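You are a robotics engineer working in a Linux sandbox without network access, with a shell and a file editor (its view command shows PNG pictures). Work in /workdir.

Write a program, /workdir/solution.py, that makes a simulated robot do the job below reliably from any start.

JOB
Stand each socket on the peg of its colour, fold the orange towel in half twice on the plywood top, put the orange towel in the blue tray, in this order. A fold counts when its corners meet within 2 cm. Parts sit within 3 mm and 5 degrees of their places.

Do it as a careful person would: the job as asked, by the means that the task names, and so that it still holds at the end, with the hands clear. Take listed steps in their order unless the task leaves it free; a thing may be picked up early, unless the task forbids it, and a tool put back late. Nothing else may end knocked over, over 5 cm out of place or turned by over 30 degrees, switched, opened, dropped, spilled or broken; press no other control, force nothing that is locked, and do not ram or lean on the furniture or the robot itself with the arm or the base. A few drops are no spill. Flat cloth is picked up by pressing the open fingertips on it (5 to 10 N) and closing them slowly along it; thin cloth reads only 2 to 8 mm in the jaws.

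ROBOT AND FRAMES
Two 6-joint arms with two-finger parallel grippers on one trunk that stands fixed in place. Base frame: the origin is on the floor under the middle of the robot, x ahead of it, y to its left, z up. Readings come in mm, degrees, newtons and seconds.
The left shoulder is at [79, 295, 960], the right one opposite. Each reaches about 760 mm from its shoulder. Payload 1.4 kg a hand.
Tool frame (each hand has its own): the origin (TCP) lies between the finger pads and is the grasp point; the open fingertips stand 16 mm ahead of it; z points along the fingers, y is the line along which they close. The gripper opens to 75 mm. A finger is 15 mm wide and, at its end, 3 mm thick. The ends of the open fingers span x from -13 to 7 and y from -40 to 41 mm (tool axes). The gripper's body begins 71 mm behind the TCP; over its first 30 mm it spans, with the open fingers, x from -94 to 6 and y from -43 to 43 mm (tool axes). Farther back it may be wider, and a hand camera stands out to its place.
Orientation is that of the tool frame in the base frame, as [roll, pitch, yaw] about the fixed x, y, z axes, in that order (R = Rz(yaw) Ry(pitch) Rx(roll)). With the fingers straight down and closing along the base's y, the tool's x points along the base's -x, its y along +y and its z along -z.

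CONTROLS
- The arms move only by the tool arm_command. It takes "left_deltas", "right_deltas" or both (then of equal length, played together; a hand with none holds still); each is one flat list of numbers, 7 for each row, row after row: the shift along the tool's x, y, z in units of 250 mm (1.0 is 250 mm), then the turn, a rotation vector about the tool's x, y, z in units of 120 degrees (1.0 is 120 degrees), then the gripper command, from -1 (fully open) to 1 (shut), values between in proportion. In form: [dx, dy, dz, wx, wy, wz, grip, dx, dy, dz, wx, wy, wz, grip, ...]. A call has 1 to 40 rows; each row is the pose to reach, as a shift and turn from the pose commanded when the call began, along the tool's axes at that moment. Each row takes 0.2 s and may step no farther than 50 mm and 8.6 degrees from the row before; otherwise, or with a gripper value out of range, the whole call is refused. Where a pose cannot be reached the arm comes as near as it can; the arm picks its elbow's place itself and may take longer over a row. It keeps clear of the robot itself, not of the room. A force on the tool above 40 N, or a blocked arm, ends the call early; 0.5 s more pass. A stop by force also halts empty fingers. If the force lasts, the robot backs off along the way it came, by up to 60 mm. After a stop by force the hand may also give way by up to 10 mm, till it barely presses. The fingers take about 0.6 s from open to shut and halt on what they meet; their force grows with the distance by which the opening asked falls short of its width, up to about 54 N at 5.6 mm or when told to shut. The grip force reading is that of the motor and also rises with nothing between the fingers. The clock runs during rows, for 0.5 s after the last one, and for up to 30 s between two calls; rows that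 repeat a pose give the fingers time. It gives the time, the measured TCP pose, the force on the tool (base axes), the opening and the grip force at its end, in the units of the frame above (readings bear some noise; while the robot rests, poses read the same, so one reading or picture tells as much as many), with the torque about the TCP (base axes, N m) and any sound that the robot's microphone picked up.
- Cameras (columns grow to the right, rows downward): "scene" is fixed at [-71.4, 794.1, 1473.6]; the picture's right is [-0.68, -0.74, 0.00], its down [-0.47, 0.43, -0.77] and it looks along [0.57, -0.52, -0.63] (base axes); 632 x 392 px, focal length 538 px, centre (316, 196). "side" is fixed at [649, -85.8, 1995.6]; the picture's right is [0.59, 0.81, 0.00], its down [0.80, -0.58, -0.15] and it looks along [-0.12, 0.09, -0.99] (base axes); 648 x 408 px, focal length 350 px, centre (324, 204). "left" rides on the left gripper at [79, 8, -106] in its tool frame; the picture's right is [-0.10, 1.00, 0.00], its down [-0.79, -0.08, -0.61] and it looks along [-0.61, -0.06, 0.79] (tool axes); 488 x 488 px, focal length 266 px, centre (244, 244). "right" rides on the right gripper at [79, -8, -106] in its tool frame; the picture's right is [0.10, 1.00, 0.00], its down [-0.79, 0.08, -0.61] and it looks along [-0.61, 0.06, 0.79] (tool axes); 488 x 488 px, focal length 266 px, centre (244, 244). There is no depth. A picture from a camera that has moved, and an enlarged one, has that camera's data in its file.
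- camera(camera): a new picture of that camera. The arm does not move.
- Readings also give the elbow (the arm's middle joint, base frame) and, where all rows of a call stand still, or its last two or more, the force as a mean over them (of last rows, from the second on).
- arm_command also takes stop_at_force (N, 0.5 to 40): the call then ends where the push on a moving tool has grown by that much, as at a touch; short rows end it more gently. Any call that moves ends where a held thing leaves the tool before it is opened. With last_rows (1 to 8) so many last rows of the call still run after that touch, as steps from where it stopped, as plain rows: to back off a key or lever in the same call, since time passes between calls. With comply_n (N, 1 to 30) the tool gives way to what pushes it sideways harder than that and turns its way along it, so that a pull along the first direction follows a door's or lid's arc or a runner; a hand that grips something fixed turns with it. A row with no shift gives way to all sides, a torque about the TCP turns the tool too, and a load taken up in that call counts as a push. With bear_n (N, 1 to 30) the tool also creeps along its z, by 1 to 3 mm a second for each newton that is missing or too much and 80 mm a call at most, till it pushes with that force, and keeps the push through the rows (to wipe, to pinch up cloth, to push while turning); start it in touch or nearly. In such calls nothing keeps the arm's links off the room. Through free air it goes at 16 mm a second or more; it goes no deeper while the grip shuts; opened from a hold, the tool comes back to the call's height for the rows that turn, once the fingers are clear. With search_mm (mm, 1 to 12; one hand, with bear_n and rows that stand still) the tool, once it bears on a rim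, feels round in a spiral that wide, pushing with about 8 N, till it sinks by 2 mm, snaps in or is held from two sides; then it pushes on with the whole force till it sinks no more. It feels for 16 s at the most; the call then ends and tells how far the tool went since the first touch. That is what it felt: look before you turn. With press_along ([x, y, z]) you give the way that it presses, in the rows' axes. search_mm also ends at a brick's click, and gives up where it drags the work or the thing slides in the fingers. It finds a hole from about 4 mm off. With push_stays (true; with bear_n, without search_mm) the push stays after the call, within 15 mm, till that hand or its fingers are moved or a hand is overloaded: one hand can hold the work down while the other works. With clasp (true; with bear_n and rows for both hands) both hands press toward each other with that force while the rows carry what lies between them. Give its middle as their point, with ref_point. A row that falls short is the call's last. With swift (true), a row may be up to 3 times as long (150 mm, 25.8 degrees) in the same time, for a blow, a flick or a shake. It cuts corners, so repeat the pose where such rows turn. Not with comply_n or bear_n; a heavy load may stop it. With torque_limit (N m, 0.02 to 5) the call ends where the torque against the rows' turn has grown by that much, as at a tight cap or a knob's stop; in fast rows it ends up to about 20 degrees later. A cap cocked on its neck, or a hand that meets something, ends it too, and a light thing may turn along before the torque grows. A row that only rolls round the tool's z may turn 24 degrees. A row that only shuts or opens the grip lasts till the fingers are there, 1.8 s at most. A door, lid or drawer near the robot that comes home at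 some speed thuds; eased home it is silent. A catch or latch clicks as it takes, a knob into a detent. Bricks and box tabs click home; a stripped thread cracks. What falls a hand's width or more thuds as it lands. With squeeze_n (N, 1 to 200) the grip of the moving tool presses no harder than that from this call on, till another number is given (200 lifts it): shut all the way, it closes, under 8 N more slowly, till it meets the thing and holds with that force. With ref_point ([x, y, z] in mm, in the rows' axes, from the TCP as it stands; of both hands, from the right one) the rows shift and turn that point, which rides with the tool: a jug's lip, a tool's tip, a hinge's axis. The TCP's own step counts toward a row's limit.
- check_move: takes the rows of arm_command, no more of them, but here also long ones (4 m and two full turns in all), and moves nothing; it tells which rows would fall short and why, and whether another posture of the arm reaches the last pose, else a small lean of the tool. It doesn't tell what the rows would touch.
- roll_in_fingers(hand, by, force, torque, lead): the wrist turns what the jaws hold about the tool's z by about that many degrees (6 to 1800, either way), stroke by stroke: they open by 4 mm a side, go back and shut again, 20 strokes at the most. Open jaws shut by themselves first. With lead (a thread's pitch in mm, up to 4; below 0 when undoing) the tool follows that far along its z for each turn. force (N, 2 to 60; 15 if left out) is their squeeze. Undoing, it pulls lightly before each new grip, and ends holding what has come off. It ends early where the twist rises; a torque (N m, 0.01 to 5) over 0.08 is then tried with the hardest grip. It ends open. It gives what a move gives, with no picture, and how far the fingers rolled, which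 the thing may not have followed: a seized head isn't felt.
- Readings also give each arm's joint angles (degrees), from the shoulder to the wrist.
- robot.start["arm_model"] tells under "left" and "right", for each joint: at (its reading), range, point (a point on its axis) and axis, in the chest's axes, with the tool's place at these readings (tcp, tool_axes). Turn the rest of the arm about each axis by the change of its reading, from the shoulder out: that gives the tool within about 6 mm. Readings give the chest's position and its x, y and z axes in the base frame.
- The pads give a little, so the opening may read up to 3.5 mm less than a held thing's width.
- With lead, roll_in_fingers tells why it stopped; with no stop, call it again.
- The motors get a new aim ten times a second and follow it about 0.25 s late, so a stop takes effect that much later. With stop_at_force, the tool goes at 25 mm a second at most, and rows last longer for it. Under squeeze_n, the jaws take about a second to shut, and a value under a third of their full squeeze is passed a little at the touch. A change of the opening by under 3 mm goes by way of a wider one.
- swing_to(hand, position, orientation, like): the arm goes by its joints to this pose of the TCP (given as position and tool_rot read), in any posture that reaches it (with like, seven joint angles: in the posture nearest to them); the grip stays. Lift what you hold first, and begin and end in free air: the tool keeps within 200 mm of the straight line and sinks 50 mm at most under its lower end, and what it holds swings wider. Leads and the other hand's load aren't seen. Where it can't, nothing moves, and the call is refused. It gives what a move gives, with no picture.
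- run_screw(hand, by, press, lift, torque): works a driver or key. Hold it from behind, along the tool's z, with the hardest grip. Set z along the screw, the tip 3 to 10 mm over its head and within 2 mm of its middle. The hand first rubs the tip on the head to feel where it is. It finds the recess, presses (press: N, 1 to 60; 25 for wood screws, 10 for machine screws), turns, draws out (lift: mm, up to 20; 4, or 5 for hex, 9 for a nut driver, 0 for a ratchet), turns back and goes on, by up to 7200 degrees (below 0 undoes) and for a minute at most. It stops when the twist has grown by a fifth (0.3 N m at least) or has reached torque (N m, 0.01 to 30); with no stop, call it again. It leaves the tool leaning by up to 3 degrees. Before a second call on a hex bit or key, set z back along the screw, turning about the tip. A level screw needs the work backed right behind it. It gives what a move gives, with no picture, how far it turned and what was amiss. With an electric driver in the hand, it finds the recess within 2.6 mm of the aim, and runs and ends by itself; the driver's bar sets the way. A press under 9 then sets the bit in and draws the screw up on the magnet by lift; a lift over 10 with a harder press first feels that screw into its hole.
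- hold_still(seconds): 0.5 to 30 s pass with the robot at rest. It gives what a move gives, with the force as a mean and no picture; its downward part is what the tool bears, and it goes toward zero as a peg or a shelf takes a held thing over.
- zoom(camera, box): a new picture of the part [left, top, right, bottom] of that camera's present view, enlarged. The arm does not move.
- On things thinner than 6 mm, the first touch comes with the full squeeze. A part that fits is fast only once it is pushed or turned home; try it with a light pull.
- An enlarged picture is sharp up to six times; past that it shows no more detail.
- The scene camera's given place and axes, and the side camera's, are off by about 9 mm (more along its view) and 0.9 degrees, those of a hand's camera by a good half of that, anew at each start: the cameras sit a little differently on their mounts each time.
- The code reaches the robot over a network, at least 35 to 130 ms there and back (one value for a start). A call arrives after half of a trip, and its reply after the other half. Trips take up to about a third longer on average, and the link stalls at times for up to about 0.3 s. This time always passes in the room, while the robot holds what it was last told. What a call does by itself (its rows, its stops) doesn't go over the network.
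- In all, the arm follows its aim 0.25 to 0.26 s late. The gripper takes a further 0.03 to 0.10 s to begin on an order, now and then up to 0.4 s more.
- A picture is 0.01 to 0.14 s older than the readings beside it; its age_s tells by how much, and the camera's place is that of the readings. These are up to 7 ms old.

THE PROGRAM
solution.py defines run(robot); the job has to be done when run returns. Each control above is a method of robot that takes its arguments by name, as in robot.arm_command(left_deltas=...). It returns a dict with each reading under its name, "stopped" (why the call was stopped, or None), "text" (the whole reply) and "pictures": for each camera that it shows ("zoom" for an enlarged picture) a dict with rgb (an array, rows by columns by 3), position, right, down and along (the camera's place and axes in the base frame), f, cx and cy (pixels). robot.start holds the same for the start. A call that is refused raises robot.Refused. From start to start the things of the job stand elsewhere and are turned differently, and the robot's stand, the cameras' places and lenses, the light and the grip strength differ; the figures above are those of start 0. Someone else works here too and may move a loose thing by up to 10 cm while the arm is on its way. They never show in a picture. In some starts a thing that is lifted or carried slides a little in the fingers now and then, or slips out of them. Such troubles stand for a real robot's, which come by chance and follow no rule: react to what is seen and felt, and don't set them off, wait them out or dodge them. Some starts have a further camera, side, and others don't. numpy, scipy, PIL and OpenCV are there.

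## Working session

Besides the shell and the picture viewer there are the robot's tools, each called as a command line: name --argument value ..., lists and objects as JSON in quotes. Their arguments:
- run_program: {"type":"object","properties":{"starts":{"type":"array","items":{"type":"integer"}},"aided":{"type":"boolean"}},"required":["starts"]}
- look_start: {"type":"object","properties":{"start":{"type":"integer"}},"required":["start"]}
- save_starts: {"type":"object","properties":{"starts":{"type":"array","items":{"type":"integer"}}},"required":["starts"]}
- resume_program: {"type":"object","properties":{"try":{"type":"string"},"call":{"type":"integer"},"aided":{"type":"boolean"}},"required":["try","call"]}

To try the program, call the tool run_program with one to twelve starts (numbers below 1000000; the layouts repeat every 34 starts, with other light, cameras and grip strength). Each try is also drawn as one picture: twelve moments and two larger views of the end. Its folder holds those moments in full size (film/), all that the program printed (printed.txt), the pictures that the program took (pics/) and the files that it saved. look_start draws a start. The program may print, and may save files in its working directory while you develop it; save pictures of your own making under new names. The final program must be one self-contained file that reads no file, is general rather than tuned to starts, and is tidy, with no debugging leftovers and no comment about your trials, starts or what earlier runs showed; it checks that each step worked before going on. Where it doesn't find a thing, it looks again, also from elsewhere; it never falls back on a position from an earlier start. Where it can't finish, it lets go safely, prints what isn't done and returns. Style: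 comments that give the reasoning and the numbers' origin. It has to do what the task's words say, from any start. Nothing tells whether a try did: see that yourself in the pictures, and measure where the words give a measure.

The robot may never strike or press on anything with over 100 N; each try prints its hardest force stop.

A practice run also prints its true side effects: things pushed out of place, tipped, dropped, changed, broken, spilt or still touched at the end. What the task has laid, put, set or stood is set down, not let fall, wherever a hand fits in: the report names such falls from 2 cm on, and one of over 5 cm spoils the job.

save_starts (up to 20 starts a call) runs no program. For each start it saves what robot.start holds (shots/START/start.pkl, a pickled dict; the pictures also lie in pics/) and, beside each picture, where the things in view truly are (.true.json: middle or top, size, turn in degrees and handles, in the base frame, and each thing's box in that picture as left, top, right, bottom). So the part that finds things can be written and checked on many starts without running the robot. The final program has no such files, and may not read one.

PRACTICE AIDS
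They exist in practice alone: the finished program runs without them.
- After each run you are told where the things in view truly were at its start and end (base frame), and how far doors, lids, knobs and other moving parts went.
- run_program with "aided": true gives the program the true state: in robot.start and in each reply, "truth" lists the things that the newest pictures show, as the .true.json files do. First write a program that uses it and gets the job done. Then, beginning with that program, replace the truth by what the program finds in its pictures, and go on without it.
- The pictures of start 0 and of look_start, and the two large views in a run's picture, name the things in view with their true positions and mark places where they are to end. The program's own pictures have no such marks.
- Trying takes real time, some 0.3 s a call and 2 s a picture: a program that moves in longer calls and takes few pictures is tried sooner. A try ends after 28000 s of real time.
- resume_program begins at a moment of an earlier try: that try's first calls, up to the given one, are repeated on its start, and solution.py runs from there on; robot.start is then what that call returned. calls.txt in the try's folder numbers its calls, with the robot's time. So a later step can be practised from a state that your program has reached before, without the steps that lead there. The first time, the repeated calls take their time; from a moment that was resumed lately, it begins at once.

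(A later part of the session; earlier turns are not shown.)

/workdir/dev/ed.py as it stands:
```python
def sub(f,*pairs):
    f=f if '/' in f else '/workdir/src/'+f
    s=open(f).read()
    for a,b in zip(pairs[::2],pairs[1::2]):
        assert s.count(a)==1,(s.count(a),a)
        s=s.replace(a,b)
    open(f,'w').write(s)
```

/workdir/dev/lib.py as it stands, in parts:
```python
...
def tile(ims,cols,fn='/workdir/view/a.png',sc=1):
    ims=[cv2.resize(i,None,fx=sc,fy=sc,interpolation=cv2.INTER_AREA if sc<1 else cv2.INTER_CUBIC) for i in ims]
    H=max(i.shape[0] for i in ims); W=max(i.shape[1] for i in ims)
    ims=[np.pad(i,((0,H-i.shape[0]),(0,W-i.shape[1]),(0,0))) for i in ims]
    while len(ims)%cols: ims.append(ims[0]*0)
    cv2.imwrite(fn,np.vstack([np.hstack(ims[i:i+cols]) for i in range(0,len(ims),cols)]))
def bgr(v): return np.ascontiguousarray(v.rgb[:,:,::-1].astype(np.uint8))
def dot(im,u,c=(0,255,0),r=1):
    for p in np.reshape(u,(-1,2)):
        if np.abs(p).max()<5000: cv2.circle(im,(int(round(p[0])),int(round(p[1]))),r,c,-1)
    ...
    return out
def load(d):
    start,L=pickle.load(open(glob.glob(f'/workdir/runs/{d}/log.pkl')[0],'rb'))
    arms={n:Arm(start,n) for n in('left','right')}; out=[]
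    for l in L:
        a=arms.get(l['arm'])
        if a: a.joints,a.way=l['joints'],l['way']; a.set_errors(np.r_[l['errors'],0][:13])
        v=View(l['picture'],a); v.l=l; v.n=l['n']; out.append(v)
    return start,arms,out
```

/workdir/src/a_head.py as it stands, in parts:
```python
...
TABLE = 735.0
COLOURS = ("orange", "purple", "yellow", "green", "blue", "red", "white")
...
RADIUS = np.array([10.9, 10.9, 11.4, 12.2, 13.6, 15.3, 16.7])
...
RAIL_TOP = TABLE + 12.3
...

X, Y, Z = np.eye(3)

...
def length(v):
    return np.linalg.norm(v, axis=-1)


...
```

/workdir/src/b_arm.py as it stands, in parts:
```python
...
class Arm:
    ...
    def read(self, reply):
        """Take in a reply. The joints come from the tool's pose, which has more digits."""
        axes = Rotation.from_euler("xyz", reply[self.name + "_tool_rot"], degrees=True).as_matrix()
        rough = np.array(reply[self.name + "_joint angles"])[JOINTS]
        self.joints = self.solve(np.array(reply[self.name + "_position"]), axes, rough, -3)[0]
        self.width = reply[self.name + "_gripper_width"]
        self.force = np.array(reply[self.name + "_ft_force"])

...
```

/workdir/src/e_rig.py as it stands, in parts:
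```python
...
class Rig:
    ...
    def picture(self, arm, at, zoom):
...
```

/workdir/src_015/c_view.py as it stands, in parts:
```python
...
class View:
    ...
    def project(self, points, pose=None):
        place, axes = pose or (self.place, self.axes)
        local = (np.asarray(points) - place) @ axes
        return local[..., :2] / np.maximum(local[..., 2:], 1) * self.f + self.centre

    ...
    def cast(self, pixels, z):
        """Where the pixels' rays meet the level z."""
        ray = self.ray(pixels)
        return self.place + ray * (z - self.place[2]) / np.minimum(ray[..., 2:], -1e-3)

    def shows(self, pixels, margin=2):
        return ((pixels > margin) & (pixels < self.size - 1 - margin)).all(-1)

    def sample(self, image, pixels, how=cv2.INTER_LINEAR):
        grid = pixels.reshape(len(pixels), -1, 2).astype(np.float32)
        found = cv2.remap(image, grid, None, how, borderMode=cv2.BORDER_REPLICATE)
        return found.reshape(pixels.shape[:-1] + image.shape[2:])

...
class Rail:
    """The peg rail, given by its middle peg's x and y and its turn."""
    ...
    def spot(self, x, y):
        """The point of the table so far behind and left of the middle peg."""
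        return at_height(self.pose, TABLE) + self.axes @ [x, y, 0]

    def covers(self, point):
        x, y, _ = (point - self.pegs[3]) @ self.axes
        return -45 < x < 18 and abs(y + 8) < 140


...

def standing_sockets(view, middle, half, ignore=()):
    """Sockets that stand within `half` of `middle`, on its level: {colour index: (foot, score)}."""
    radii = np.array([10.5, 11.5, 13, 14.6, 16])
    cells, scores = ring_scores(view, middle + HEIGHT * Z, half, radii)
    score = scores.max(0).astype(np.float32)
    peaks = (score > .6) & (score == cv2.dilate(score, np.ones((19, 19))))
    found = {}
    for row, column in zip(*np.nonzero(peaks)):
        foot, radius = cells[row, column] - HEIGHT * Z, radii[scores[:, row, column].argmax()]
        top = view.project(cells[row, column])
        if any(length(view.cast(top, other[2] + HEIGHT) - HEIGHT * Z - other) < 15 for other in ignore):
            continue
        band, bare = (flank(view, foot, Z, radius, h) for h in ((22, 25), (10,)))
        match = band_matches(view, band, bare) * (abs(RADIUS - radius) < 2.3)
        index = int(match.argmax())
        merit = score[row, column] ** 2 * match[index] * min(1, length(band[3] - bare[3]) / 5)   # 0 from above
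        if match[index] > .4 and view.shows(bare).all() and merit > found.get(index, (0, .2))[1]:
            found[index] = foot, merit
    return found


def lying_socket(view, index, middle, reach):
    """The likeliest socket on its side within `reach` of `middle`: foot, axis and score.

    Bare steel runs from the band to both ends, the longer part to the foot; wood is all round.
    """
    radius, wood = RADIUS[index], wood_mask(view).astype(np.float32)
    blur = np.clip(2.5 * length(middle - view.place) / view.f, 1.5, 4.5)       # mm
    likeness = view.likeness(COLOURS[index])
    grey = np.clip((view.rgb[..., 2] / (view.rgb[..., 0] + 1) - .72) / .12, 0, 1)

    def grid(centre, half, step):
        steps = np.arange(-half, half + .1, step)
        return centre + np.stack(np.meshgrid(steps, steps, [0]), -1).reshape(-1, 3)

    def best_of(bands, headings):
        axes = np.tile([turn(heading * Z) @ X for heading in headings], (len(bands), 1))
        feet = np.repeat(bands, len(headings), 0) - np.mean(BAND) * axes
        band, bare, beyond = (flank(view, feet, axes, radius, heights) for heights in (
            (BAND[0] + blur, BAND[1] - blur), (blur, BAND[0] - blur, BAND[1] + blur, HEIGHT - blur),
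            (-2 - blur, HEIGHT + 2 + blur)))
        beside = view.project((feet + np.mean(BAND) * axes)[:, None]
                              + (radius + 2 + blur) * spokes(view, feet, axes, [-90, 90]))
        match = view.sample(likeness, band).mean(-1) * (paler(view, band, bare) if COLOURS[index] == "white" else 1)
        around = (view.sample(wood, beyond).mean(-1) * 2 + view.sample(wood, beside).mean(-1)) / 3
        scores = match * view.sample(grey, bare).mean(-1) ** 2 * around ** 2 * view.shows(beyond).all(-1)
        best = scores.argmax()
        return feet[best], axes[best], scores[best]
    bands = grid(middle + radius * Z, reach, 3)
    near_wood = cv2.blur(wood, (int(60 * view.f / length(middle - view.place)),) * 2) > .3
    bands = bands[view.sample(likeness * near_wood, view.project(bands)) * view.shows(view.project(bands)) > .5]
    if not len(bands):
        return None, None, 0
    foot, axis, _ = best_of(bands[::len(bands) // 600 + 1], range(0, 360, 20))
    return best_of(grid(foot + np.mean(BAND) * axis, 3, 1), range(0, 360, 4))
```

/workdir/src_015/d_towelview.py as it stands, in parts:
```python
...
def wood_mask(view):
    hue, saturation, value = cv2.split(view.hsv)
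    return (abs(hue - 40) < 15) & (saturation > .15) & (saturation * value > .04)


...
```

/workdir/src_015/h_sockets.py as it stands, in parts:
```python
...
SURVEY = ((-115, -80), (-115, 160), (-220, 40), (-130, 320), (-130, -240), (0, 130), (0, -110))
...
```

View /workdir/view/a.png

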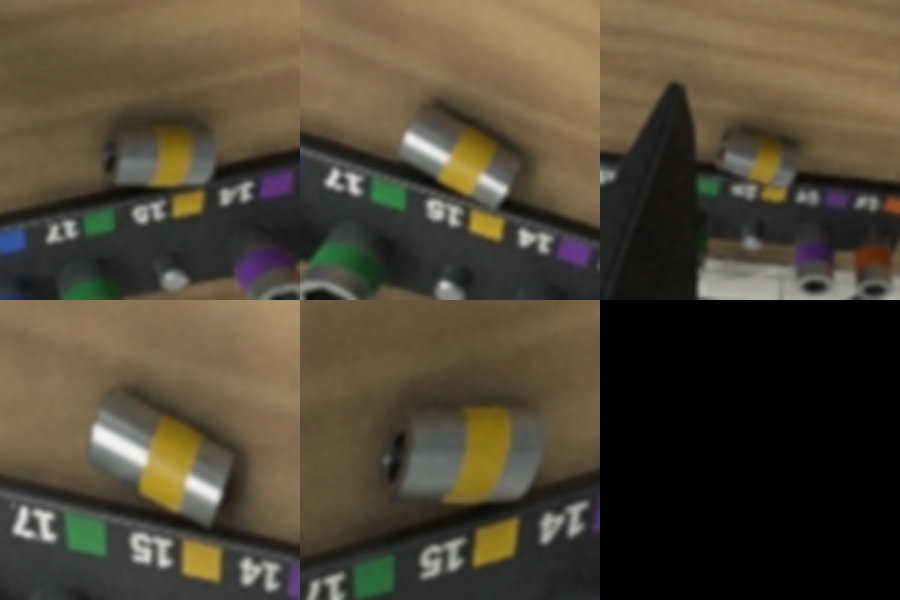

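```bash
cd /workdir && cp -r src src_017 && cat > /tmp/e.py <<'EOF'
exec(open('/workdir/dev/ed.py').read())
sub('c_view.py',
'''    def covers(self, point):
        x, y, _ = (point - self.pegs[3]) @ self.axes
        return -45 < x < 18 and abs(y + 8) < 140
''','''    def covers(self, points, margin=0):
        local = ((points - self.pegs[3]) @ self.axes)[..., :2]
        return (abs(local - RAIL_MIDDLE) < RAIL_HALF + margin).all(-1)
''',
'''def standing_sockets(view, middle, half, ignore=()):
    """Sockets that stand within `half` of `middle`, on its level: {colour index: (foot, score)}."""
''','''def standing_sockets(view, middle, half, ignore=(), flipped=False):
    """Sockets that stand within `half` of `middle`, on its level: {colour index: (foot, score)}.

    One that is `flipped` stands on its head, and so wears its band lower.
    """
    heights = ((13, 16), (31,)) if flipped else ((22, 25), (10,))       # on the band, and off it
''',
'''for h in ((22, 25), (10,)))
''','''for h in heights)
''',
'''def lying_socket(view, index, middle, reach):
    """The likeliest socket on its side within `reach` of `middle`: foot, axis and score.

    Bare steel runs from the band to both ends, the longer part to the foot; wood is all round.
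    """
    radius, wood = RADIUS[index], wood_mask(view).astype(np.float32)
''','''def steel_and_ground(view, rail):
    """From 0 to 1 for each pixel: whether it may be a lying socket's flank, which mirrors the
    grey ceiling and is brighter than the rail, and whether it is the bare table or rail."""
    pixels, value = np.stack(np.meshgrid(*map(np.arange, view.size)), -1), view.hsv[..., 2]
    on_rail = rail.covers(view.cast(pixels, RAIL_TOP), 4) | rail.covers(view.cast(pixels, TABLE), 4)
    steel = np.clip((view.rgb[..., 2] / (view.rgb[..., 0] + 1) - .72) / .12, 0, 1)
    if on_rail.any():
        steel[on_rail & (value < 1.3 * np.median(value[on_rail]))] = 0
    return steel, np.maximum(wood_mask(view), on_rail * (1 - steel))


def lying_socket(view, index, middle, reach, rail):
    """The likeliest socket on its side within `reach` of `middle`: foot, axis and score.

    Bare steel runs from the band to both ends, the longer part to the foot, and no farther.
    """
    radius, (steel, ground) = RADIUS[index], steel_and_ground(view, rail)
''',
'''    grey = np.clip((view.rgb[..., 2] / (view.rgb[..., 0] + 1) - .72) / .12, 0, 1)
''','',
'''(view.sample(wood, beyond).mean(-1) * 2 + view.sample(wood, beside).mean(-1)) / 3
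        scores = match * view.sample(grey, bare)''','''(view.sample(ground, beyond).mean(-1) * 2 + view.sample(ground, beside).mean(-1)) / 3
        scores = match * view.sample(steel, bare)''',
'''    near_wood = cv2.blur(wood, (int(60 * view.f / length(middle - view.place)),) * 2) > .3
    bands = bands[view.sample(likeness * near_wood, view''','''    bands[:, 2] = np.where(rail.covers(bands), RAIL_TOP, TABLE) + radius
    near_ground = cv2.blur(ground, (int(60 * view.f / length(middle - view.place)),) * 2) > .3
    bands = bands[view.sample(likeness * near_ground, view''')
EOF
python3 /tmp/e.py; cat > dev/x2.py <<'EOF'
exec(open('/workdir/dev/lib.py').read())
import re,sys
# false and true finds in the logged survey views
for d in sorted(sum([glob.glob(f'/workdir/runs/{p}') for p in sys.argv[1:]],[])):
    txt=open(d+'/out.txt').read(); name=d.split('/')[-1]
    S=[(int(a),int(b)) for a,b in re.findall(r'(\d+) survey (\d+)',txt)][:5]
    start,arms,V=load(name); T=V[0].l['truth']['plywood top']['top']; rail=Rail([T[0]-25,T[1]+342,0])
    out=[]
    for v in V:
        for n,k in S:
            if n-2*k<=v.n<=n:
                mid=rail.spot(*SURVEY[k-(n-v.n)//2]); tr=[v.l['truth'].get(c+' banded socket') for c in COLOURS]
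                seated=[i for i,t in enumerate(tr) if t and length(np.array(t['centre'])-rail.pegs[i]-19*Z)<5]
                fl=standing_sockets(v,mid,(160,190),rail.pegs[seated],True)
                for i in range(7):
                    if i in seated or not tr[i]: continue
                    c=np.array(tr[i]['centre'])
                    f,a,s=lying_socket(v,i,mid,180,rail)
                    if s>.25: out.append(f"{v.n}L{i}:{s:.2f}/{int(length(f+19*a-c))}/t{tr[i].get('tilt',0)}")
                    if i in fl: out.append(f"{v.n}F{i}:{fl[i][1]:.2f}/{int(length(fl[i][0]+19*Z-c))}/t{tr[i].get('tilt',0)}")
    print(name,*out)
EOF
(OMP_NUM_THREADS=1 python3 dev/x2.py '015*' '016_start9*' '016_start10[0-3]' > /tmp/a.txt &  OMP_NUM_THREADS=1 python3 dev/x2.py '016_start10[4-9]' '017*' >/tmp/b.txt; wait); cat /tmp/a.txt /tmp/b.txt | cut -c1-600
```

```text
Traceback (most recent call last):
  File "/workdir/dev/x2.py", line 18, in <module>
    f,a,s=lying_socket(v,i,mid,180,rail)
          ~~~~~~~~~~~~^^^^^^^^^^^^^^^^^^
  File "<string>", line 502, in lying_socket
  File "<string>", line 490, in steel_and_ground
  File "<string>", line 280, in covers
NameError: name 'RAIL_MIDDLE' is not defined
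Traceback (most recent call last):
  File "/workdir/dev/x2.py", line 18, in <module>
    f,a,s=lying_socket(v,i,mid,180,rail)
          ~~~~~~~~~~~~^^^^^^^^^^^^^^^^^^
  File "<string>", line 502, in lying_socket
  File "<string>", line 490, in steel_and_ground
  File "<string>", line 280, in covers
NameError: name 'RAIL_MIDDLE' is not defined
```

```bash
cd /workdir && python3 - <<'EOF'
s=open('src/a_head.py').read()
i=s.index('X, Y, Z = np.eye(3)')
head='''"""Stand seven sockets on their pegs, fold a towel in half twice and lay it in a tray.

The arms are soft and their readings are off by degrees, so each arm first calibrates itself
with its hand camera, and every grasp and placement is aimed from a fresh, close picture.
Lengths are in mm and angles in degrees, in the base frame unless a comment says otherwise.
"""
import cv2
import numpy as np
from scipy.optimize import least_squares
from scipy.spatial.transform import Rotation

# The sizes and colours of the things, as measured in calibrated hand camera pictures.
TABLE = 735.0                           # height of the plywood top
COLOURS = ("orange", "purple", "yellow", "green", "blue", "red", "white")   # in the rail's order
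# Hue, its spread and the least saturation of the labels and bands.
HUE = {"orange": (22, 8, .62), "purple": (280, 28, .33), "yellow": (46, 9, .62),
       "green": (125, 40, .3), "blue": (223, 20, .33), "red": (2, 10, .55)}
BAND_TINT = np.array([-54, 65, -86, -151, 112, -4])     # direction of band / steel in log colour
RADIUS = np.array([10.9, 10.9, 11.4, 12.2, 13.6, 15.3, 16.7])               # of each socket
HEIGHT = 38.0                           # of every socket
BAND = (16.0, 28.3)                     # the coloured band's edges over the socket's foot
RAIL_TOP = TABLE + 12.3
PEG_TOP = RAIL_TOP + 15
# In the rail's frame, which starts at the middle peg: its outline, pegs and square labels.
RAIL_MIDDLE, RAIL_HALF = np.array([-11, -8]), np.array([33, 136])
PEG_Y = np.array([106.8, 72.6, 37.0, 0.0, -38.4, -78.2, -119.4])
LABEL_FROM_PEG = np.array([-30.5, 8.0])
LABEL_HALF = 6.1
TOWEL_AREA = 370 * 320
TRAY_AREA = 270 * 260
TRAY_RIM = 30                           # height over the table

'''
open('src/a_head.py','w').write(head+s[i:])
EOF
grep -n least_squares src/*.py; cat > dev/x3.py <<'EOF'
exec(open('/workdir/dev/lib.py').read())
start,arms,V=load('017_start118'); ims=[]
rail=Rail([505.2,324.1,0])
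for v in V:
    if v.n in(159,161):
        cells=np.stack(np.meshgrid(np.arange(-170,170,.34),np.arange(-70,50,.34),[0]),-1)[:,:,0][...,[1,0,2]]+rail.pegs[3]
        im=np.ascontiguousarray(v.sample(v.rgb,v.project(cells))[...,::-1].astype(np.uint8))
        m=rail.covers(cells).astype(np.uint8); im[cv2.dilate(m,np.ones((3,3)))>m]=(0,255,0); ims.append(im)
tile(ims,1)
EOF
python3 dev/x3.py
```

```text
src/a_head.py:9:from scipy.optimize import least_squares
```

View /workdir/view/a.png

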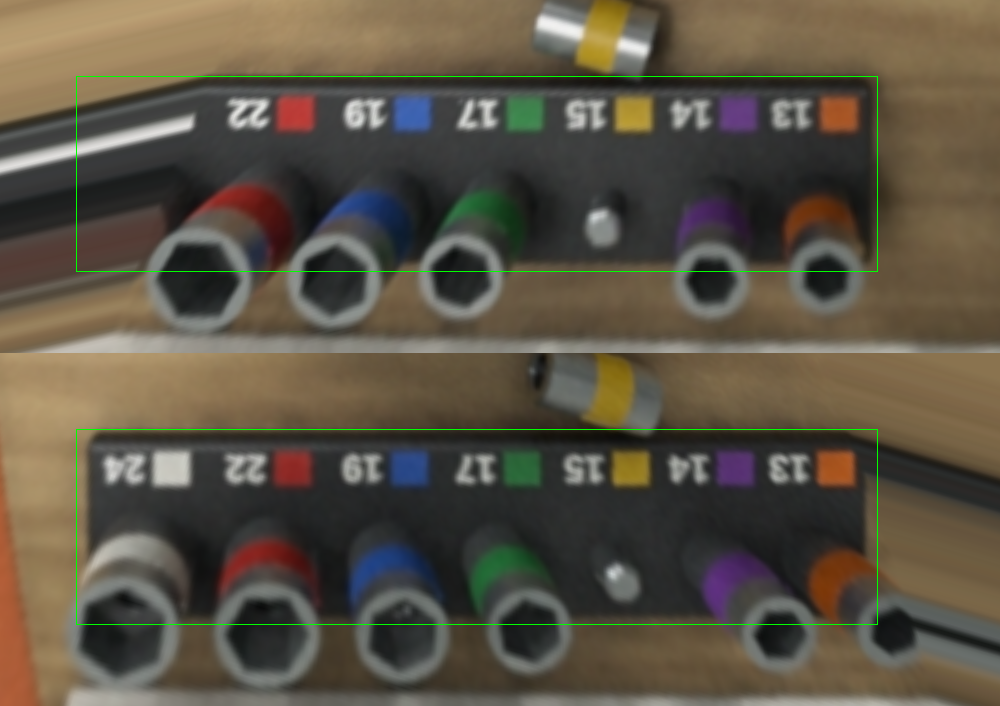

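```bash
cd /workdir && sed -i 's/np.array(\[-11, -8\]), np.array(\[33, 136\])/np.array([-10, -7.5]), np.array([30, 132.5])/; /import least_squares/d' src/a_head.py && (OMP_NUM_THREADS=1 python3 dev/x2.py '015*' '016_start9*' '016_start10[0-3]' > /tmp/a.txt &  OMP_NUM_THREADS=1 python3 dev/x2.py '016_start10[4-9]' '017*' >/tmp/b.txt; wait); cat /tmp/a.txt /tmp/b.txt | cut -c1-700
```

```text
015_start72 26F2:0.82/14/t0 26L6:0.43/88/t0 28F0:1.00/14/t0 28F2:0.50/195/t0 28F4:0.41/13/t0 28F5:1.00/14/t0
015_start87 29F0:1.00/4/t0 29F1:1.00/2/t0 29F4:0.87/3/t0 29F6:0.39/19/t0 31F0:1.00/3/t0 31F3:1.00/2/t0 31F4:0.74/214/t0 39F0:1.00/4/t0 39F1:1.00/2/t0 39F4:0.90/4/t0 39F5:0.45/3/t0 39L6:0.30/91/t0 41F0:1.00/2/t0 41F3:0.93/2/t0 41L6:0.44/258/t0
015_start88 27F0:0.84/3/t0 27F1:1.00/1/t0 27F2:0.95/3/t0 27F4:0.47/75/t0 27F5:0.57/0/t0 27L6:0.39/249/t0 29F5:0.94/0/t0 127F5:1.00/1/t0 127L6:0.40/248/t0 129F5:1.00/1/t0 129L6:0.30/8/t0
015_start89 28F0:0.99/2/t0 28F2:1.00/5/t0 28F4:1.00/2/t0 28F5:0.83/3/t0 30F1:1.00/3/t0 30F4:1.00/2/t0 30F6:0.21/22/t0 42F0:0.43/2/t0 42F2:1.00/5/t0 42F4:0.84/3/t0 42F5:1.00/3/t0 42L6:0.34/177/t0 44F0:1.00/3/t0 44F1:1.00/3/t0 44F4:1.00/3/t0 44L6:0.39/101/t0 141L6:0.30/108/t0 143L6:0.38/100/t0
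015_start90 26F2:1.00/4/t0 26F4:1.00/3/t0 26F5:0.72/3/t0 26L6:0.33/279/t0 28F0:1.00/2/t0 28F1:0.96/2/t0 28F3:0.98/2/t0 28F4:0.96/2/t0 28L6:0.40/198/t0 28F6:0.50/2/t0 47F2:0.99/4/t0 47F4:1.00/4/t0 47F5:0.73/4/t0 49F1:0.99/1/t0 49F3:0.82/2/t0 49F4:0.89/2/t0 49L6:0.39/227/t0 49F6:0.42/2/t0 120F5:0.69/4/t0 122L6:0.29/9/t0 122F6:0.25/2/t0
015_start91 27F0:1.00/1/t0 27F1:1.00/0/t0 27F2:0.47/2/t0 27F4:0.44/1/t0 27L6:0.40/239/t0 29F2:1.00/2/t0 29F3:0.82/1/t0 131L6:0.26/375/t0 133L6:0.29/145/t0
015_start92 26F0:1.00/8/t0 26F1:0.77/9/t0 26F3:0.56/8/t0 26F4:0.48/9/t0 26F5:0.52/8/t0 28F2:1.00/9/t0 28F4:0.69/9/t0 28F5:1.00/8/t0 28L6:0.41/174/t0
015_start93 26L1:0.27/9/t0 26F1:1.00/5/t0 26F2:1.00/3/t0 26F3:0.54/4/t0 26F4:1.00/1/t0 26F5:1.00/5/t0 26L6:0.36/15/t0 26F6:0.49/4/t0 28F0:0.82/4/t0 28F1:1.00/5/t0 28F2:1.00/4/t0 28F4:0.76/74/t0 28L6:0.40/3/t0 28F6:0.71/4/t0
015_start94 31F1:1.00/3/t0 31F4:1.00/2/t0 31F5:0.40/3/t0 31L6:0.53/173/t0 31F6:0.41/11/t0 33F0:1.00/3/t0 33F1:1.00/3/t0 33F3:1.00/3/t0 33F4:1.00/2/t0 33L6:0.61/212/t0 89F4:1.00/2/t0 89F5:0.72/5/t0 89L6:0.52/184/t0 89F6:0.33/10/t0 91F4:0.90/2/t0 91L6:0.36/196/t0
015_start95 26F0:1.00/4/t0 26F1:0.67/5/t0 26F2:1.00/5/t0 26F4:0.66/5/t0 26F5:1.00/5/t0 26F6:0.64/14/t0 28F0:1.00/5/t0 28F1:1.00/5/t0 28F2:1.00/3/t0 28F3:1.00/5/t0 28F4:0.49/231/t0 28L6:0.36/279/t0 35F0:1.00/3/t0 35F1:1.00/4/t0 35F2:1.00/3/t0 35F4:0.87/3/t0 35F5:1.00/4/t0 35L6:0.36/5/t0 35F6:0.63/14/t0 37F1:1.00/6/t0 37F2:1.00/5/t0 37F3:1.00/6/t0 37F4:0.79/231/t0 37L6:0.32/263/t0
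015_start96 26F0:1.00/8/t0 26F2:1.00/8/t0 26F4:1.00/7/t0 26L6:0.33/279/t0 28F2:1.00/8/t0 28F4:1.00/6/t0 28L6:0.42/252/t0
015_start97 27F0:0.25/248/t0 27F2:1.00/2/t0 27F4:0.85/4/t0 27F5:1.00/3/t0 27L6:0.36/236/t0 29F0:1.00/5/t0 29F1:0.75/4/t0 41F0:0.30/253/t180 41F2:1.00/2/t0 41F4:0.78/4/t0 41L6:0.34/238/t0 43F0:1.00/1/t180 43L6:0.35/367/t0 45F2:1.00/2/t0 47F0:1.00/1/t180 47F3:1.00/2/t0 47L6:0.33/374/t0 49F5:1.00/2/t0 49L6:0.25/232/t0 51F0:1.00/1/t180 51F1:0.49/307/t0 51F2:0.23/279/t0 51L6:0.35/288/t0 58F0:0.35/254/t180 58F2:1.00/1/t0 58F4:0.62/4/t0 58F5:1.00/2/t0 58L6:0.33/241/t0 60F0:1.00/1/t180 60F1:0.95/4/t0 60L6:0.39/340/t0 62F1:0.78/2/t0 62F2:1.00/3/t0 64F0:1.00/1/t180 64F3:1.00/1/t0 64L6:0.31/368/t0 66F5:1.00/2/t0 66L6:0.25/232/t0 68F0:1.00/1/t180 68F1:0.50/307/t0 68F2:0.51/279/t0 68L6:0.35/288/t0 70F5:0
016_start100 27F0:1.00/2/t0 27F1:1.00/3/t0 27F5:1.00/4/t0 27L6:0.32/236/t0 29F1:1.00/2/t0 29F5:1.00/2/t0 29F6:0.29/18/t0 75F5:1.00/3/t0 75L6:0.40/250/t0 75F6:0.24/18/t0 79F2:1.00/2/t0 106L6:0.31/200/t0 108F5:1.00/2/t0 108L6:0.40/248/t0 108F6:0.29/18/t0 123L6:0.32/242/t0 125F5:1.00/2/t0 125L6:0.36/243/t0 125F6:0.25/18/t0
016_start101 26F0:1.00/7/t0 26F1:1.00/5/t0 26F2:1.00/5/t0 26F4:1.00/5/t0 26L6:0.33/248/t0 26F6:1.00/6/t0 28F0:0.98/6/t0 28F3:0.96/6/t0 35F0:1.00/5/t0 35F1:1.00/4/t0 35F2:1.00/4/t0 35F4:1.00/4/t0 35F6:1.00/5/t0 37F0:1.00/5/t0 37L6:0.40/272/t0 115L6:0.33/242/t0 115F6:0.76/5/t0 117L6:0.40/278/t0
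016_start102 28F0:1.00/3/t0 28F1:1.00/1/t0 28F2:1.00/1/t0 28F4:0.40/1/t0 30F0:1.00/1/t0 30F1:1.00/1/t0 30L6:0.26/158/t0
016_start103 26F0:0.80/12/t0 26L6:0.39/139/t0 26F6:0.27/30/t0 28F2:1.00/11/t0 28F4:1.00/11/t0 28L6:0.41/136/t0 28F6:0.20/18/t0 68F5:1.00/13/t0 68L6:0.25/185/t0 70F2:0.93/11/t0 70F4:0.88/12/t0 70L6:0.45/139/t0
016_start98 27F0:1.00/9/t0 27F1:1.00/9/t0 27F3:0.59/10/t0 27F4:0.74/11/t0 27L6:0.28/169/t0 27F6:0.97/11/t0 29F0:1.00/10/t0 29F2:1.00/11/t0 29F4:0.52/192/t0 29L6:0.41/207/t0 29F6:0.48/50/t0 119F6:1.00/10/t0 121L6:0.28/142/t0 121F6:0.43/25/t0
016_start99 27F1:1.00/6/t0 27F2:1.00/6/t0 27F3:1.00/6/t0 27F4:0.67/168/t0 27F5:1.00/6/t0 27L6:0.42/286/t0 29F1:1.00/6/t0 29F2:0.85/5/t0 29F4:0.53/6/t0 29F5:1.00/5/t0 29L6:0.40/300/t0 86F5:1.00/7/t0 86L6:0.34/2/t0 88F3:1.00/5/t0 88F4:0.60/6/t0 88F5:1.00/6/t0 88L6:0.27/260/t0
016_start104 27F0:1.00/2/t0 27L1:0.28/8/t0 27F2:1.00/1/t0 27F4:0.62/101/t0 27L6:0.26/212/t0 27F6:0.99/1/t0 29F1:1.00/3/t0 29F3:0.78/3/t0 29F5:1.00/2/t0 102F4:0.92/1/t0 102F6:0.44/1/t0 104F5:1.00/2/t0 104L6:0.32/224/t0
016_start105 30F0:1.00/1/t0 30F1:1.00/1/t0 30F2:1.00/1/t0 30F3:0.87/1/t0 30F4:0.60/225/t0 30F5:1.00/0/t0 30L6:0.42/151/t0 32F1:1.00/1/t0 32F2:1.00/1/t0 32F4:0.91/2/t0 32F6:0.78/1/t0
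016_start106 26F0:0.77/3/t0 26F1:1.00/2/t0 26F2:0.57/2/t0 26F3:1.00/2/t0 26F4:1.00/2/t0 26L6:0.30/86/t0 28F0:1.00/2/t0 28F4:1.00/2/t0 28F5:1.00/3/t0 71F2:0.41/4/t0 71F3:1.00/2/t0 71L6:0.32/86/t0 73F4:1.00/2/t0 73F5:1.00/3/t0
016_start107 27F0:1.00/7/t0 27F1:1.00/8/t0 27F2:1.00/7/t0 27F4:0.75/7/t0 29F0:0.31/216/t0 29F1:1.00/8/t0 29F5:1.00/9/t0 29L6:0.41/161/t0 29F6:0.84/9/t0 75F4:0.91/5/t0 75L6:0.31/247/t0 77F5:1.00/9/t0 77F6:0.67/9/t0 81L6:0.38/15/t0 81F6:0.34/23/t0 85L6:0.35/243/t0 85F6:0.53/10/t0
016_start108 26F0:1.00/2/t0 26F1:0.98/1/t0 26F2:0.79/1/t0 26F4:0.72/1/t0 28F1:0.98/2/t0 28F2:1.00/2/t0 28F4:0.92/2/t0 28L6:0.41/362/t0 138F6:0.46/15/t0
016_start109 26F0:1.00/3/t0 26F1:1.00/3/t0 26F4:1.00/3/t0 26F5:1.00/3/t0 26L6:0.49/320/t0 28F0:1.00/3/t0 28F1:1.00/3/t0 28F2:1.00/2/t0 28F5:1.00/3/t0 28L6:0.39/107/t0 28F6:0.49/2/t0
017_start110 27F0:1.00/1/t0 27F1:1.00/1/t0 27F2:1.00/1/t0 27F4:1.00/0/t0 27L6:0.39/310/t0 27F6:0.31/14/t0 29F1:1.00/1/t0 29F4:1.00/1/t0 29L6:0.37/332/t0
017_start111 27F0:1.00/1/t0 27F1:1.00/1/t0 27F2:1.00/2/t0 27F4:1.00/2/t0 27F5:1.00/1/t0 29F0:1.00/0/t0 29F1:1.00/2/t0 29F3:1.00/2/t0 29F6:0.57/2/t0
017_start112 27F0:0.57/10/t0 27F4:0.68/10/t0 27L6:0.30/102/t0 29F0:1.00/11/t0 29F1:1.00/10/t0 29F2:1.00/10/t0 29F5:1.00/11/t0 29L6:0.28/178/t0
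017_start113 27F0:0.92/2/t0 27F2:0.72/2/t0 27L3:0.27/7/t0 27F4:0.41/0/t0 27L6:0.54/64/t0 27F6:0.33/17/t0 29F0:1.00/2/t0 29L1:0.34/8/t0 29F1:0.36/4/t0 29F2:1.00/3/t0 29F3:1.00/3/t0 29F5:1.00/2/t0
017_start114 27F0:1.00/5/t0 27F4:1.00/5/t0 27F5:0.64/6/t0 27L6:0.28/311/t0 29F0:1.00/7/t0 29F2:1.00/6/t0 29F4:1.00/6/t0 29L6:0.31/237/t0
017_start115 27F0:0.84/9/t0 27F2:0.56/8/t0 27F3:1.00/10/t0 27F4:1.00/141/t0 27F5:0.96/10/t0 27L6:0.33/14/t0 29F5:0.99/11/t0 29L6:0.41/269/t0 123F5:0.96/9/t0 123L6:0.42/14/t0 125F5:1.00/11/t0
017_start116 27F0:1.00/4/t0 27F1:0.85/7/t0 27F2:1.00/4/t0 27F5:0.95/3/t0 27L6:0.44/8/t0 29F0:1.00/4/t0 29F2:0.80/5/t0 29F5:0.88/5/t0
017_start117 32F0:0.62/19/t0 32F1:1.00/21/t0 32F2:1.00/20/t0 32F4:1.00/19/t0 32F5:0.84/20/t0 32L6:0.61/297/t0 34F1:1.00/22/t0 34F2:0.72/212/t0 34F3:0.62/23/t0 34L6:0.41/189/t0
017_start118 31F0:0.31/293/t0 31F1:1.00/2/t0 31F2:1.00/2/t0 31F4:1.00/2/t0 31L6:0.26/241/t0 33F4:1.00/2/t0 33F5:0.56/4/t0 33L6:0.39/95/t0 72L2:0.54/3/t90 72F4:1.00/3/t0 74L2:0.51/2/t90 74F4:1.00/2/t0 74F5:1.00/3/t0 74L6:0.35/88/t0 76L2:0.26/2/t90 78L6:0.25/83/t0 80F3:0.83/1/t0 82L2:0.75/3/t90 82F5:1.00/3/t0 82L6:0.32/225/t0 82F6:0.46/3/t0 84L2:0.66/1/t90 84L6:0.33/189/t0 149L2:0.53/2/t90 151L2:0.51/2/t90 153L2:0.35/6/t90 159L2:0.71/2/t90 161L2:0.68/2/t90 163L2:0.54/3/t90 165L2:0.50/2/t90 167L2:0.37/6/t90 173L2:0.67/2/t90 173F2:0.43/155/t90 175L2:0.67/1/t90 185L2:0.53/2/t90 187L2:0.44/0/t90 189L2:0.41/5/t90 195L2:0.73/2/t90 195F2:0.40/154/t90 197L2:0.75/2/t90
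017_start119 28F1:1.00/1/t0 28F2:1.00/1/t0 28F3:1.00/0/t0 28F4:0.89/1/t0 28L6:0.36/208/t0 30F0:1.00/1/t0 30F4:1.00/0/t0
017_start121 27F0:1.00/2/t0 27F1:1.00/2/t0 27F4:0.62/3/t0 27F5:0.64/2/t0 27L6:0.53/93/t0 27F6:0.40/18/t0 29F0:1.00/2/t0 29F3:1.00/1/t0 29F5:0.58/2/t0
017_start132 27F0:0.78/11/t0 27F1:1.00/10/t0 27F3:0.59/11/t0 27L6:0.39/15/t0 29F0:1.00/12/t0 29F2:1.00/13/t0 29F4:0.49/193/t0 29F6:0.36/26/t0
```

```bash
cd /workdir && cat > /tmp/e.py <<'EOF'
exec(open('/workdir/dev/ed.py').read())
sub('c_view.py',
'((13, 16), (31,)) if flipped','((12, 14), (25,)) if flipped',
'''        scores = match * view.sample(steel, bare).mean(-1) ** 2 * around ** 2 * view.shows(beyond).all(-1)
''','''        both_ends = view.sample(steel, bare).reshape(len(feet), 2, -1).mean(-1).prod(-1)
        scores = match * both_ends * around ** 2 * view.shows(beyond).all(-1)
''')
sub('dev/x2.py',"if s>.25:","if s>.3:",'''out.append(f"{v.n}L{i}:{s:.2f}/{int(length(f+19*a-c))}/t{tr[i].get('tilt',0)}")''','''out.append(f"L{i}:{s:.2f}/{int(length(f+19*a-c))}"+'r'*int(rail.covers(f+22*a)))''',
'''if i in fl: out.append(f"{v.n}F{i}:{fl[i][1]:.2f}/{int(length(fl[i][0]+19*Z-c))}/t{tr[i].get('tilt',0)}")''','''if i in fl and (tr[i].get('tilt',0)>90 or length(fl[i][0]+19*Z-c)<25): out.append(f"F{i}:{fl[i][1]:.2f}/{int(length(fl[i][0]+19*Z-c))}")''')
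EOF
python3 /tmp/e.py; (OMP_NUM_THREADS=1 python3 dev/x2.py '015_start9[347]' '016_start109' > /tmp/a.txt &  OMP_NUM_THREADS=1 python3 dev/x2.py  '017_start11[378]' 017_start121 >/tmp/b.txt; wait); cat /tmp/a.txt /tmp/b.txt | cut -c1-400
```

```text
Still running in the background as job /tmp/bash_jobs.1000/ab8b4ff11552 (pid 8367).
```

```bash
cat /tmp/a.txt /tmp/b.txt | cut -c1-400; cat /tmp/bash_jobs.1000/ab8b4ff11552/stderr; ps aux --sort=-%cpu | head -5; free -m
```

```text
USER       PID %CPU %MEM    VSZ   RSS TTY      STAT START   TIME COMMAND
agent     8396 13.7  0.0   7112  2976 ?        R    04:14   0:00 ps aux --sort=-%cpu
agent     8397 12.9  0.0   7028   232 ?        R    04:14   0:00 head -5
               total        used        free      shared  buff/cache   available
Mem:            3984        3900          84          13          49          84
Swap:              0           0           0
```

```bash
kill -- -$(cat /tmp/bash_jobs.1000/ab8b4ff11552/pid); sleep 2; cd /workdir; python3 - <<'EOF'
exec(open('/workdir/dev/ed.py').read())
sub('dev/lib.py','def load(d):','def load(d,keep=lambda n:True):','''    for l in L:
''','''    for l in L:
        if not keep(l['n']): continue
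''')
sub('dev/x2.py','load(name);','load(name,lambda m:any(n-2*k<=m<=n for n,k in S));')
EOF
timeout 500 python3 dev/x2.py '015_start9[347]' '016_start109' '017_start11[378]' 017_start121 | cut -c1-400
```

```text
015_start93 L6:0.35/15 L6:0.34/3
015_start94 F5:0.42/3 L6:0.53/173 L6:0.61/212 L6:0.52/184 F6:0.23/10 L6:0.36/196
015_start97 F2:0.63/2 L6:0.36/236 L6:0.34/238 F0:1.00/1 L6:0.35/367 F0:1.00/0 L6:0.33/374 F0:1.00/1 L6:0.35/288 L6:0.33/241 F0:1.00/1 L6:0.39/340 F0:1.00/1 L6:0.30/372 F0:1.00/1 L6:0.35/288 F5:0.50/3 L6:0.42/231 L6:0.30/258 F0:1.00/1 L6:0.38/340 F0:1.00/1 L6:0.34/369 F0:1.00/2 L6:0.35/288 F5:0.71/3 L6:0.41/232 F0:1.00/0 F0:1.00/1 F0:1.00/1 L6:0.31/267 F5:0.49/3 L6:0.39/244
016_start109 L6:0.47/320 L6:0.39/107
017_start113 L6:0.53/64 F0:0.33/2 L1:0.34/8
017_start117 L6:0.60/297 L6:0.41/189
017_start118 L6:0.39/95 L2:0.54/3 L2:0.50/2 L6:0.35/88r L2:0.75/3 L6:0.31/225 L2:0.66/1 L6:0.31/189 L2:0.53/2 L2:0.51/2 L2:0.35/6 L2:0.71/2 L2:0.68/2 L2:0.54/3 L2:0.50/2 L2:0.37/6 L2:0.67/2 L2:0.67/1 L2:0.53/2 L2:0.43/3 L2:0.41/5 L2:0.73/2 L2:0.75/2
017_start121 L6:0.51/93
```

```bash
cd /workdir; cat > dev/x4.py <<'EOF'
exec(open('/workdir/dev/lib.py').read())
ims=[]
for name,ns in(('015_start94',(31,33)),('017_start117',(32,34)),('017_start113',(27,)),('017_start121',(27,)),('016_start109',(26,28))):
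    start,arms,V=load(name,lambda n:n in ns); T=V[0].l['truth']['plywood top']['top']; rail=Rail([T[0]-25,T[1]+342,0])
    for k,v in enumerate(V):
        f,a,s=lying_socket(v,6,rail.spot(*SURVEY[k]),180,rail); im=bgr(v); u=v.project([f,f+38*a]); dot(im,u)
        x,y=np.clip(u.mean(0).astype(int),50,438); ims.append(im[y-50:y+50,x-50:x+50]); print(u.mean(0),s)
tile(ims,4,sc=2)
EOF
python3 dev/x4.py; grep -h "fallen 6\|survey.*\[6\]" runs/014*/out.txt
```

```text
[257.67 250.57] 0.52793
[117.55 239.38] 0.6073487
[225.79 191.43] 0.59815484
[184.77 255.67] 0.4100905
[170.28 128.54] 0.5314406
[178.59 131.29] 0.5087428
[216.63 154.66] 0.46880668
[215.68 246.11] 0.39258355
189 survey 1 [6] {1: (14, 0.9), 5: (23, 1.0), 6: (12, 1.0)}
211 survey 1 [6] {5: (24, 1.0), 6: (11, 1.0)}
221 survey 1 [6] {6: (30, 1.0)}
223 fallen 6 1.0 [452.4 252.8 751.7] [ 0.2 -1.   0. ]
89 survey 1 [6] {3: (1, 1.0), 4: (3, 1.0), 5: (2, 1.0), 6: (325, 0.5)}
159 survey 1 [6] {2: (3, 1.0), 6: (8, 0.8)}
177 survey 1 [6] {6: (7, 0.8)}
179 fallen 6 0.93 [419.6 423.4 751.7] [-1.   0.1  0. ]
151 survey 1 [6] {6: (2, 1.0), 3: (1, 1.0)}
171 survey 1 [6] {6: (2, 0.9)}
173 fallen 6 0.98 [384.5 162.1 751.7] [ 0.7 -0.7  0. ]
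186 fallen 6 1.0 [367.2 187.1 751.7] [ 0.7 -0.7  0. ]
132 survey 1 [6] {6: (2, 0.5)}
142 survey 1 [6] {6: (2, 0.6)}
144 fallen 6 0.76 [459.7 323.3 751.7] [0. 1. 0.]
157 fallen 6 0.73 [440.9 328.1 751.7] [-0.  1.  0.]
```

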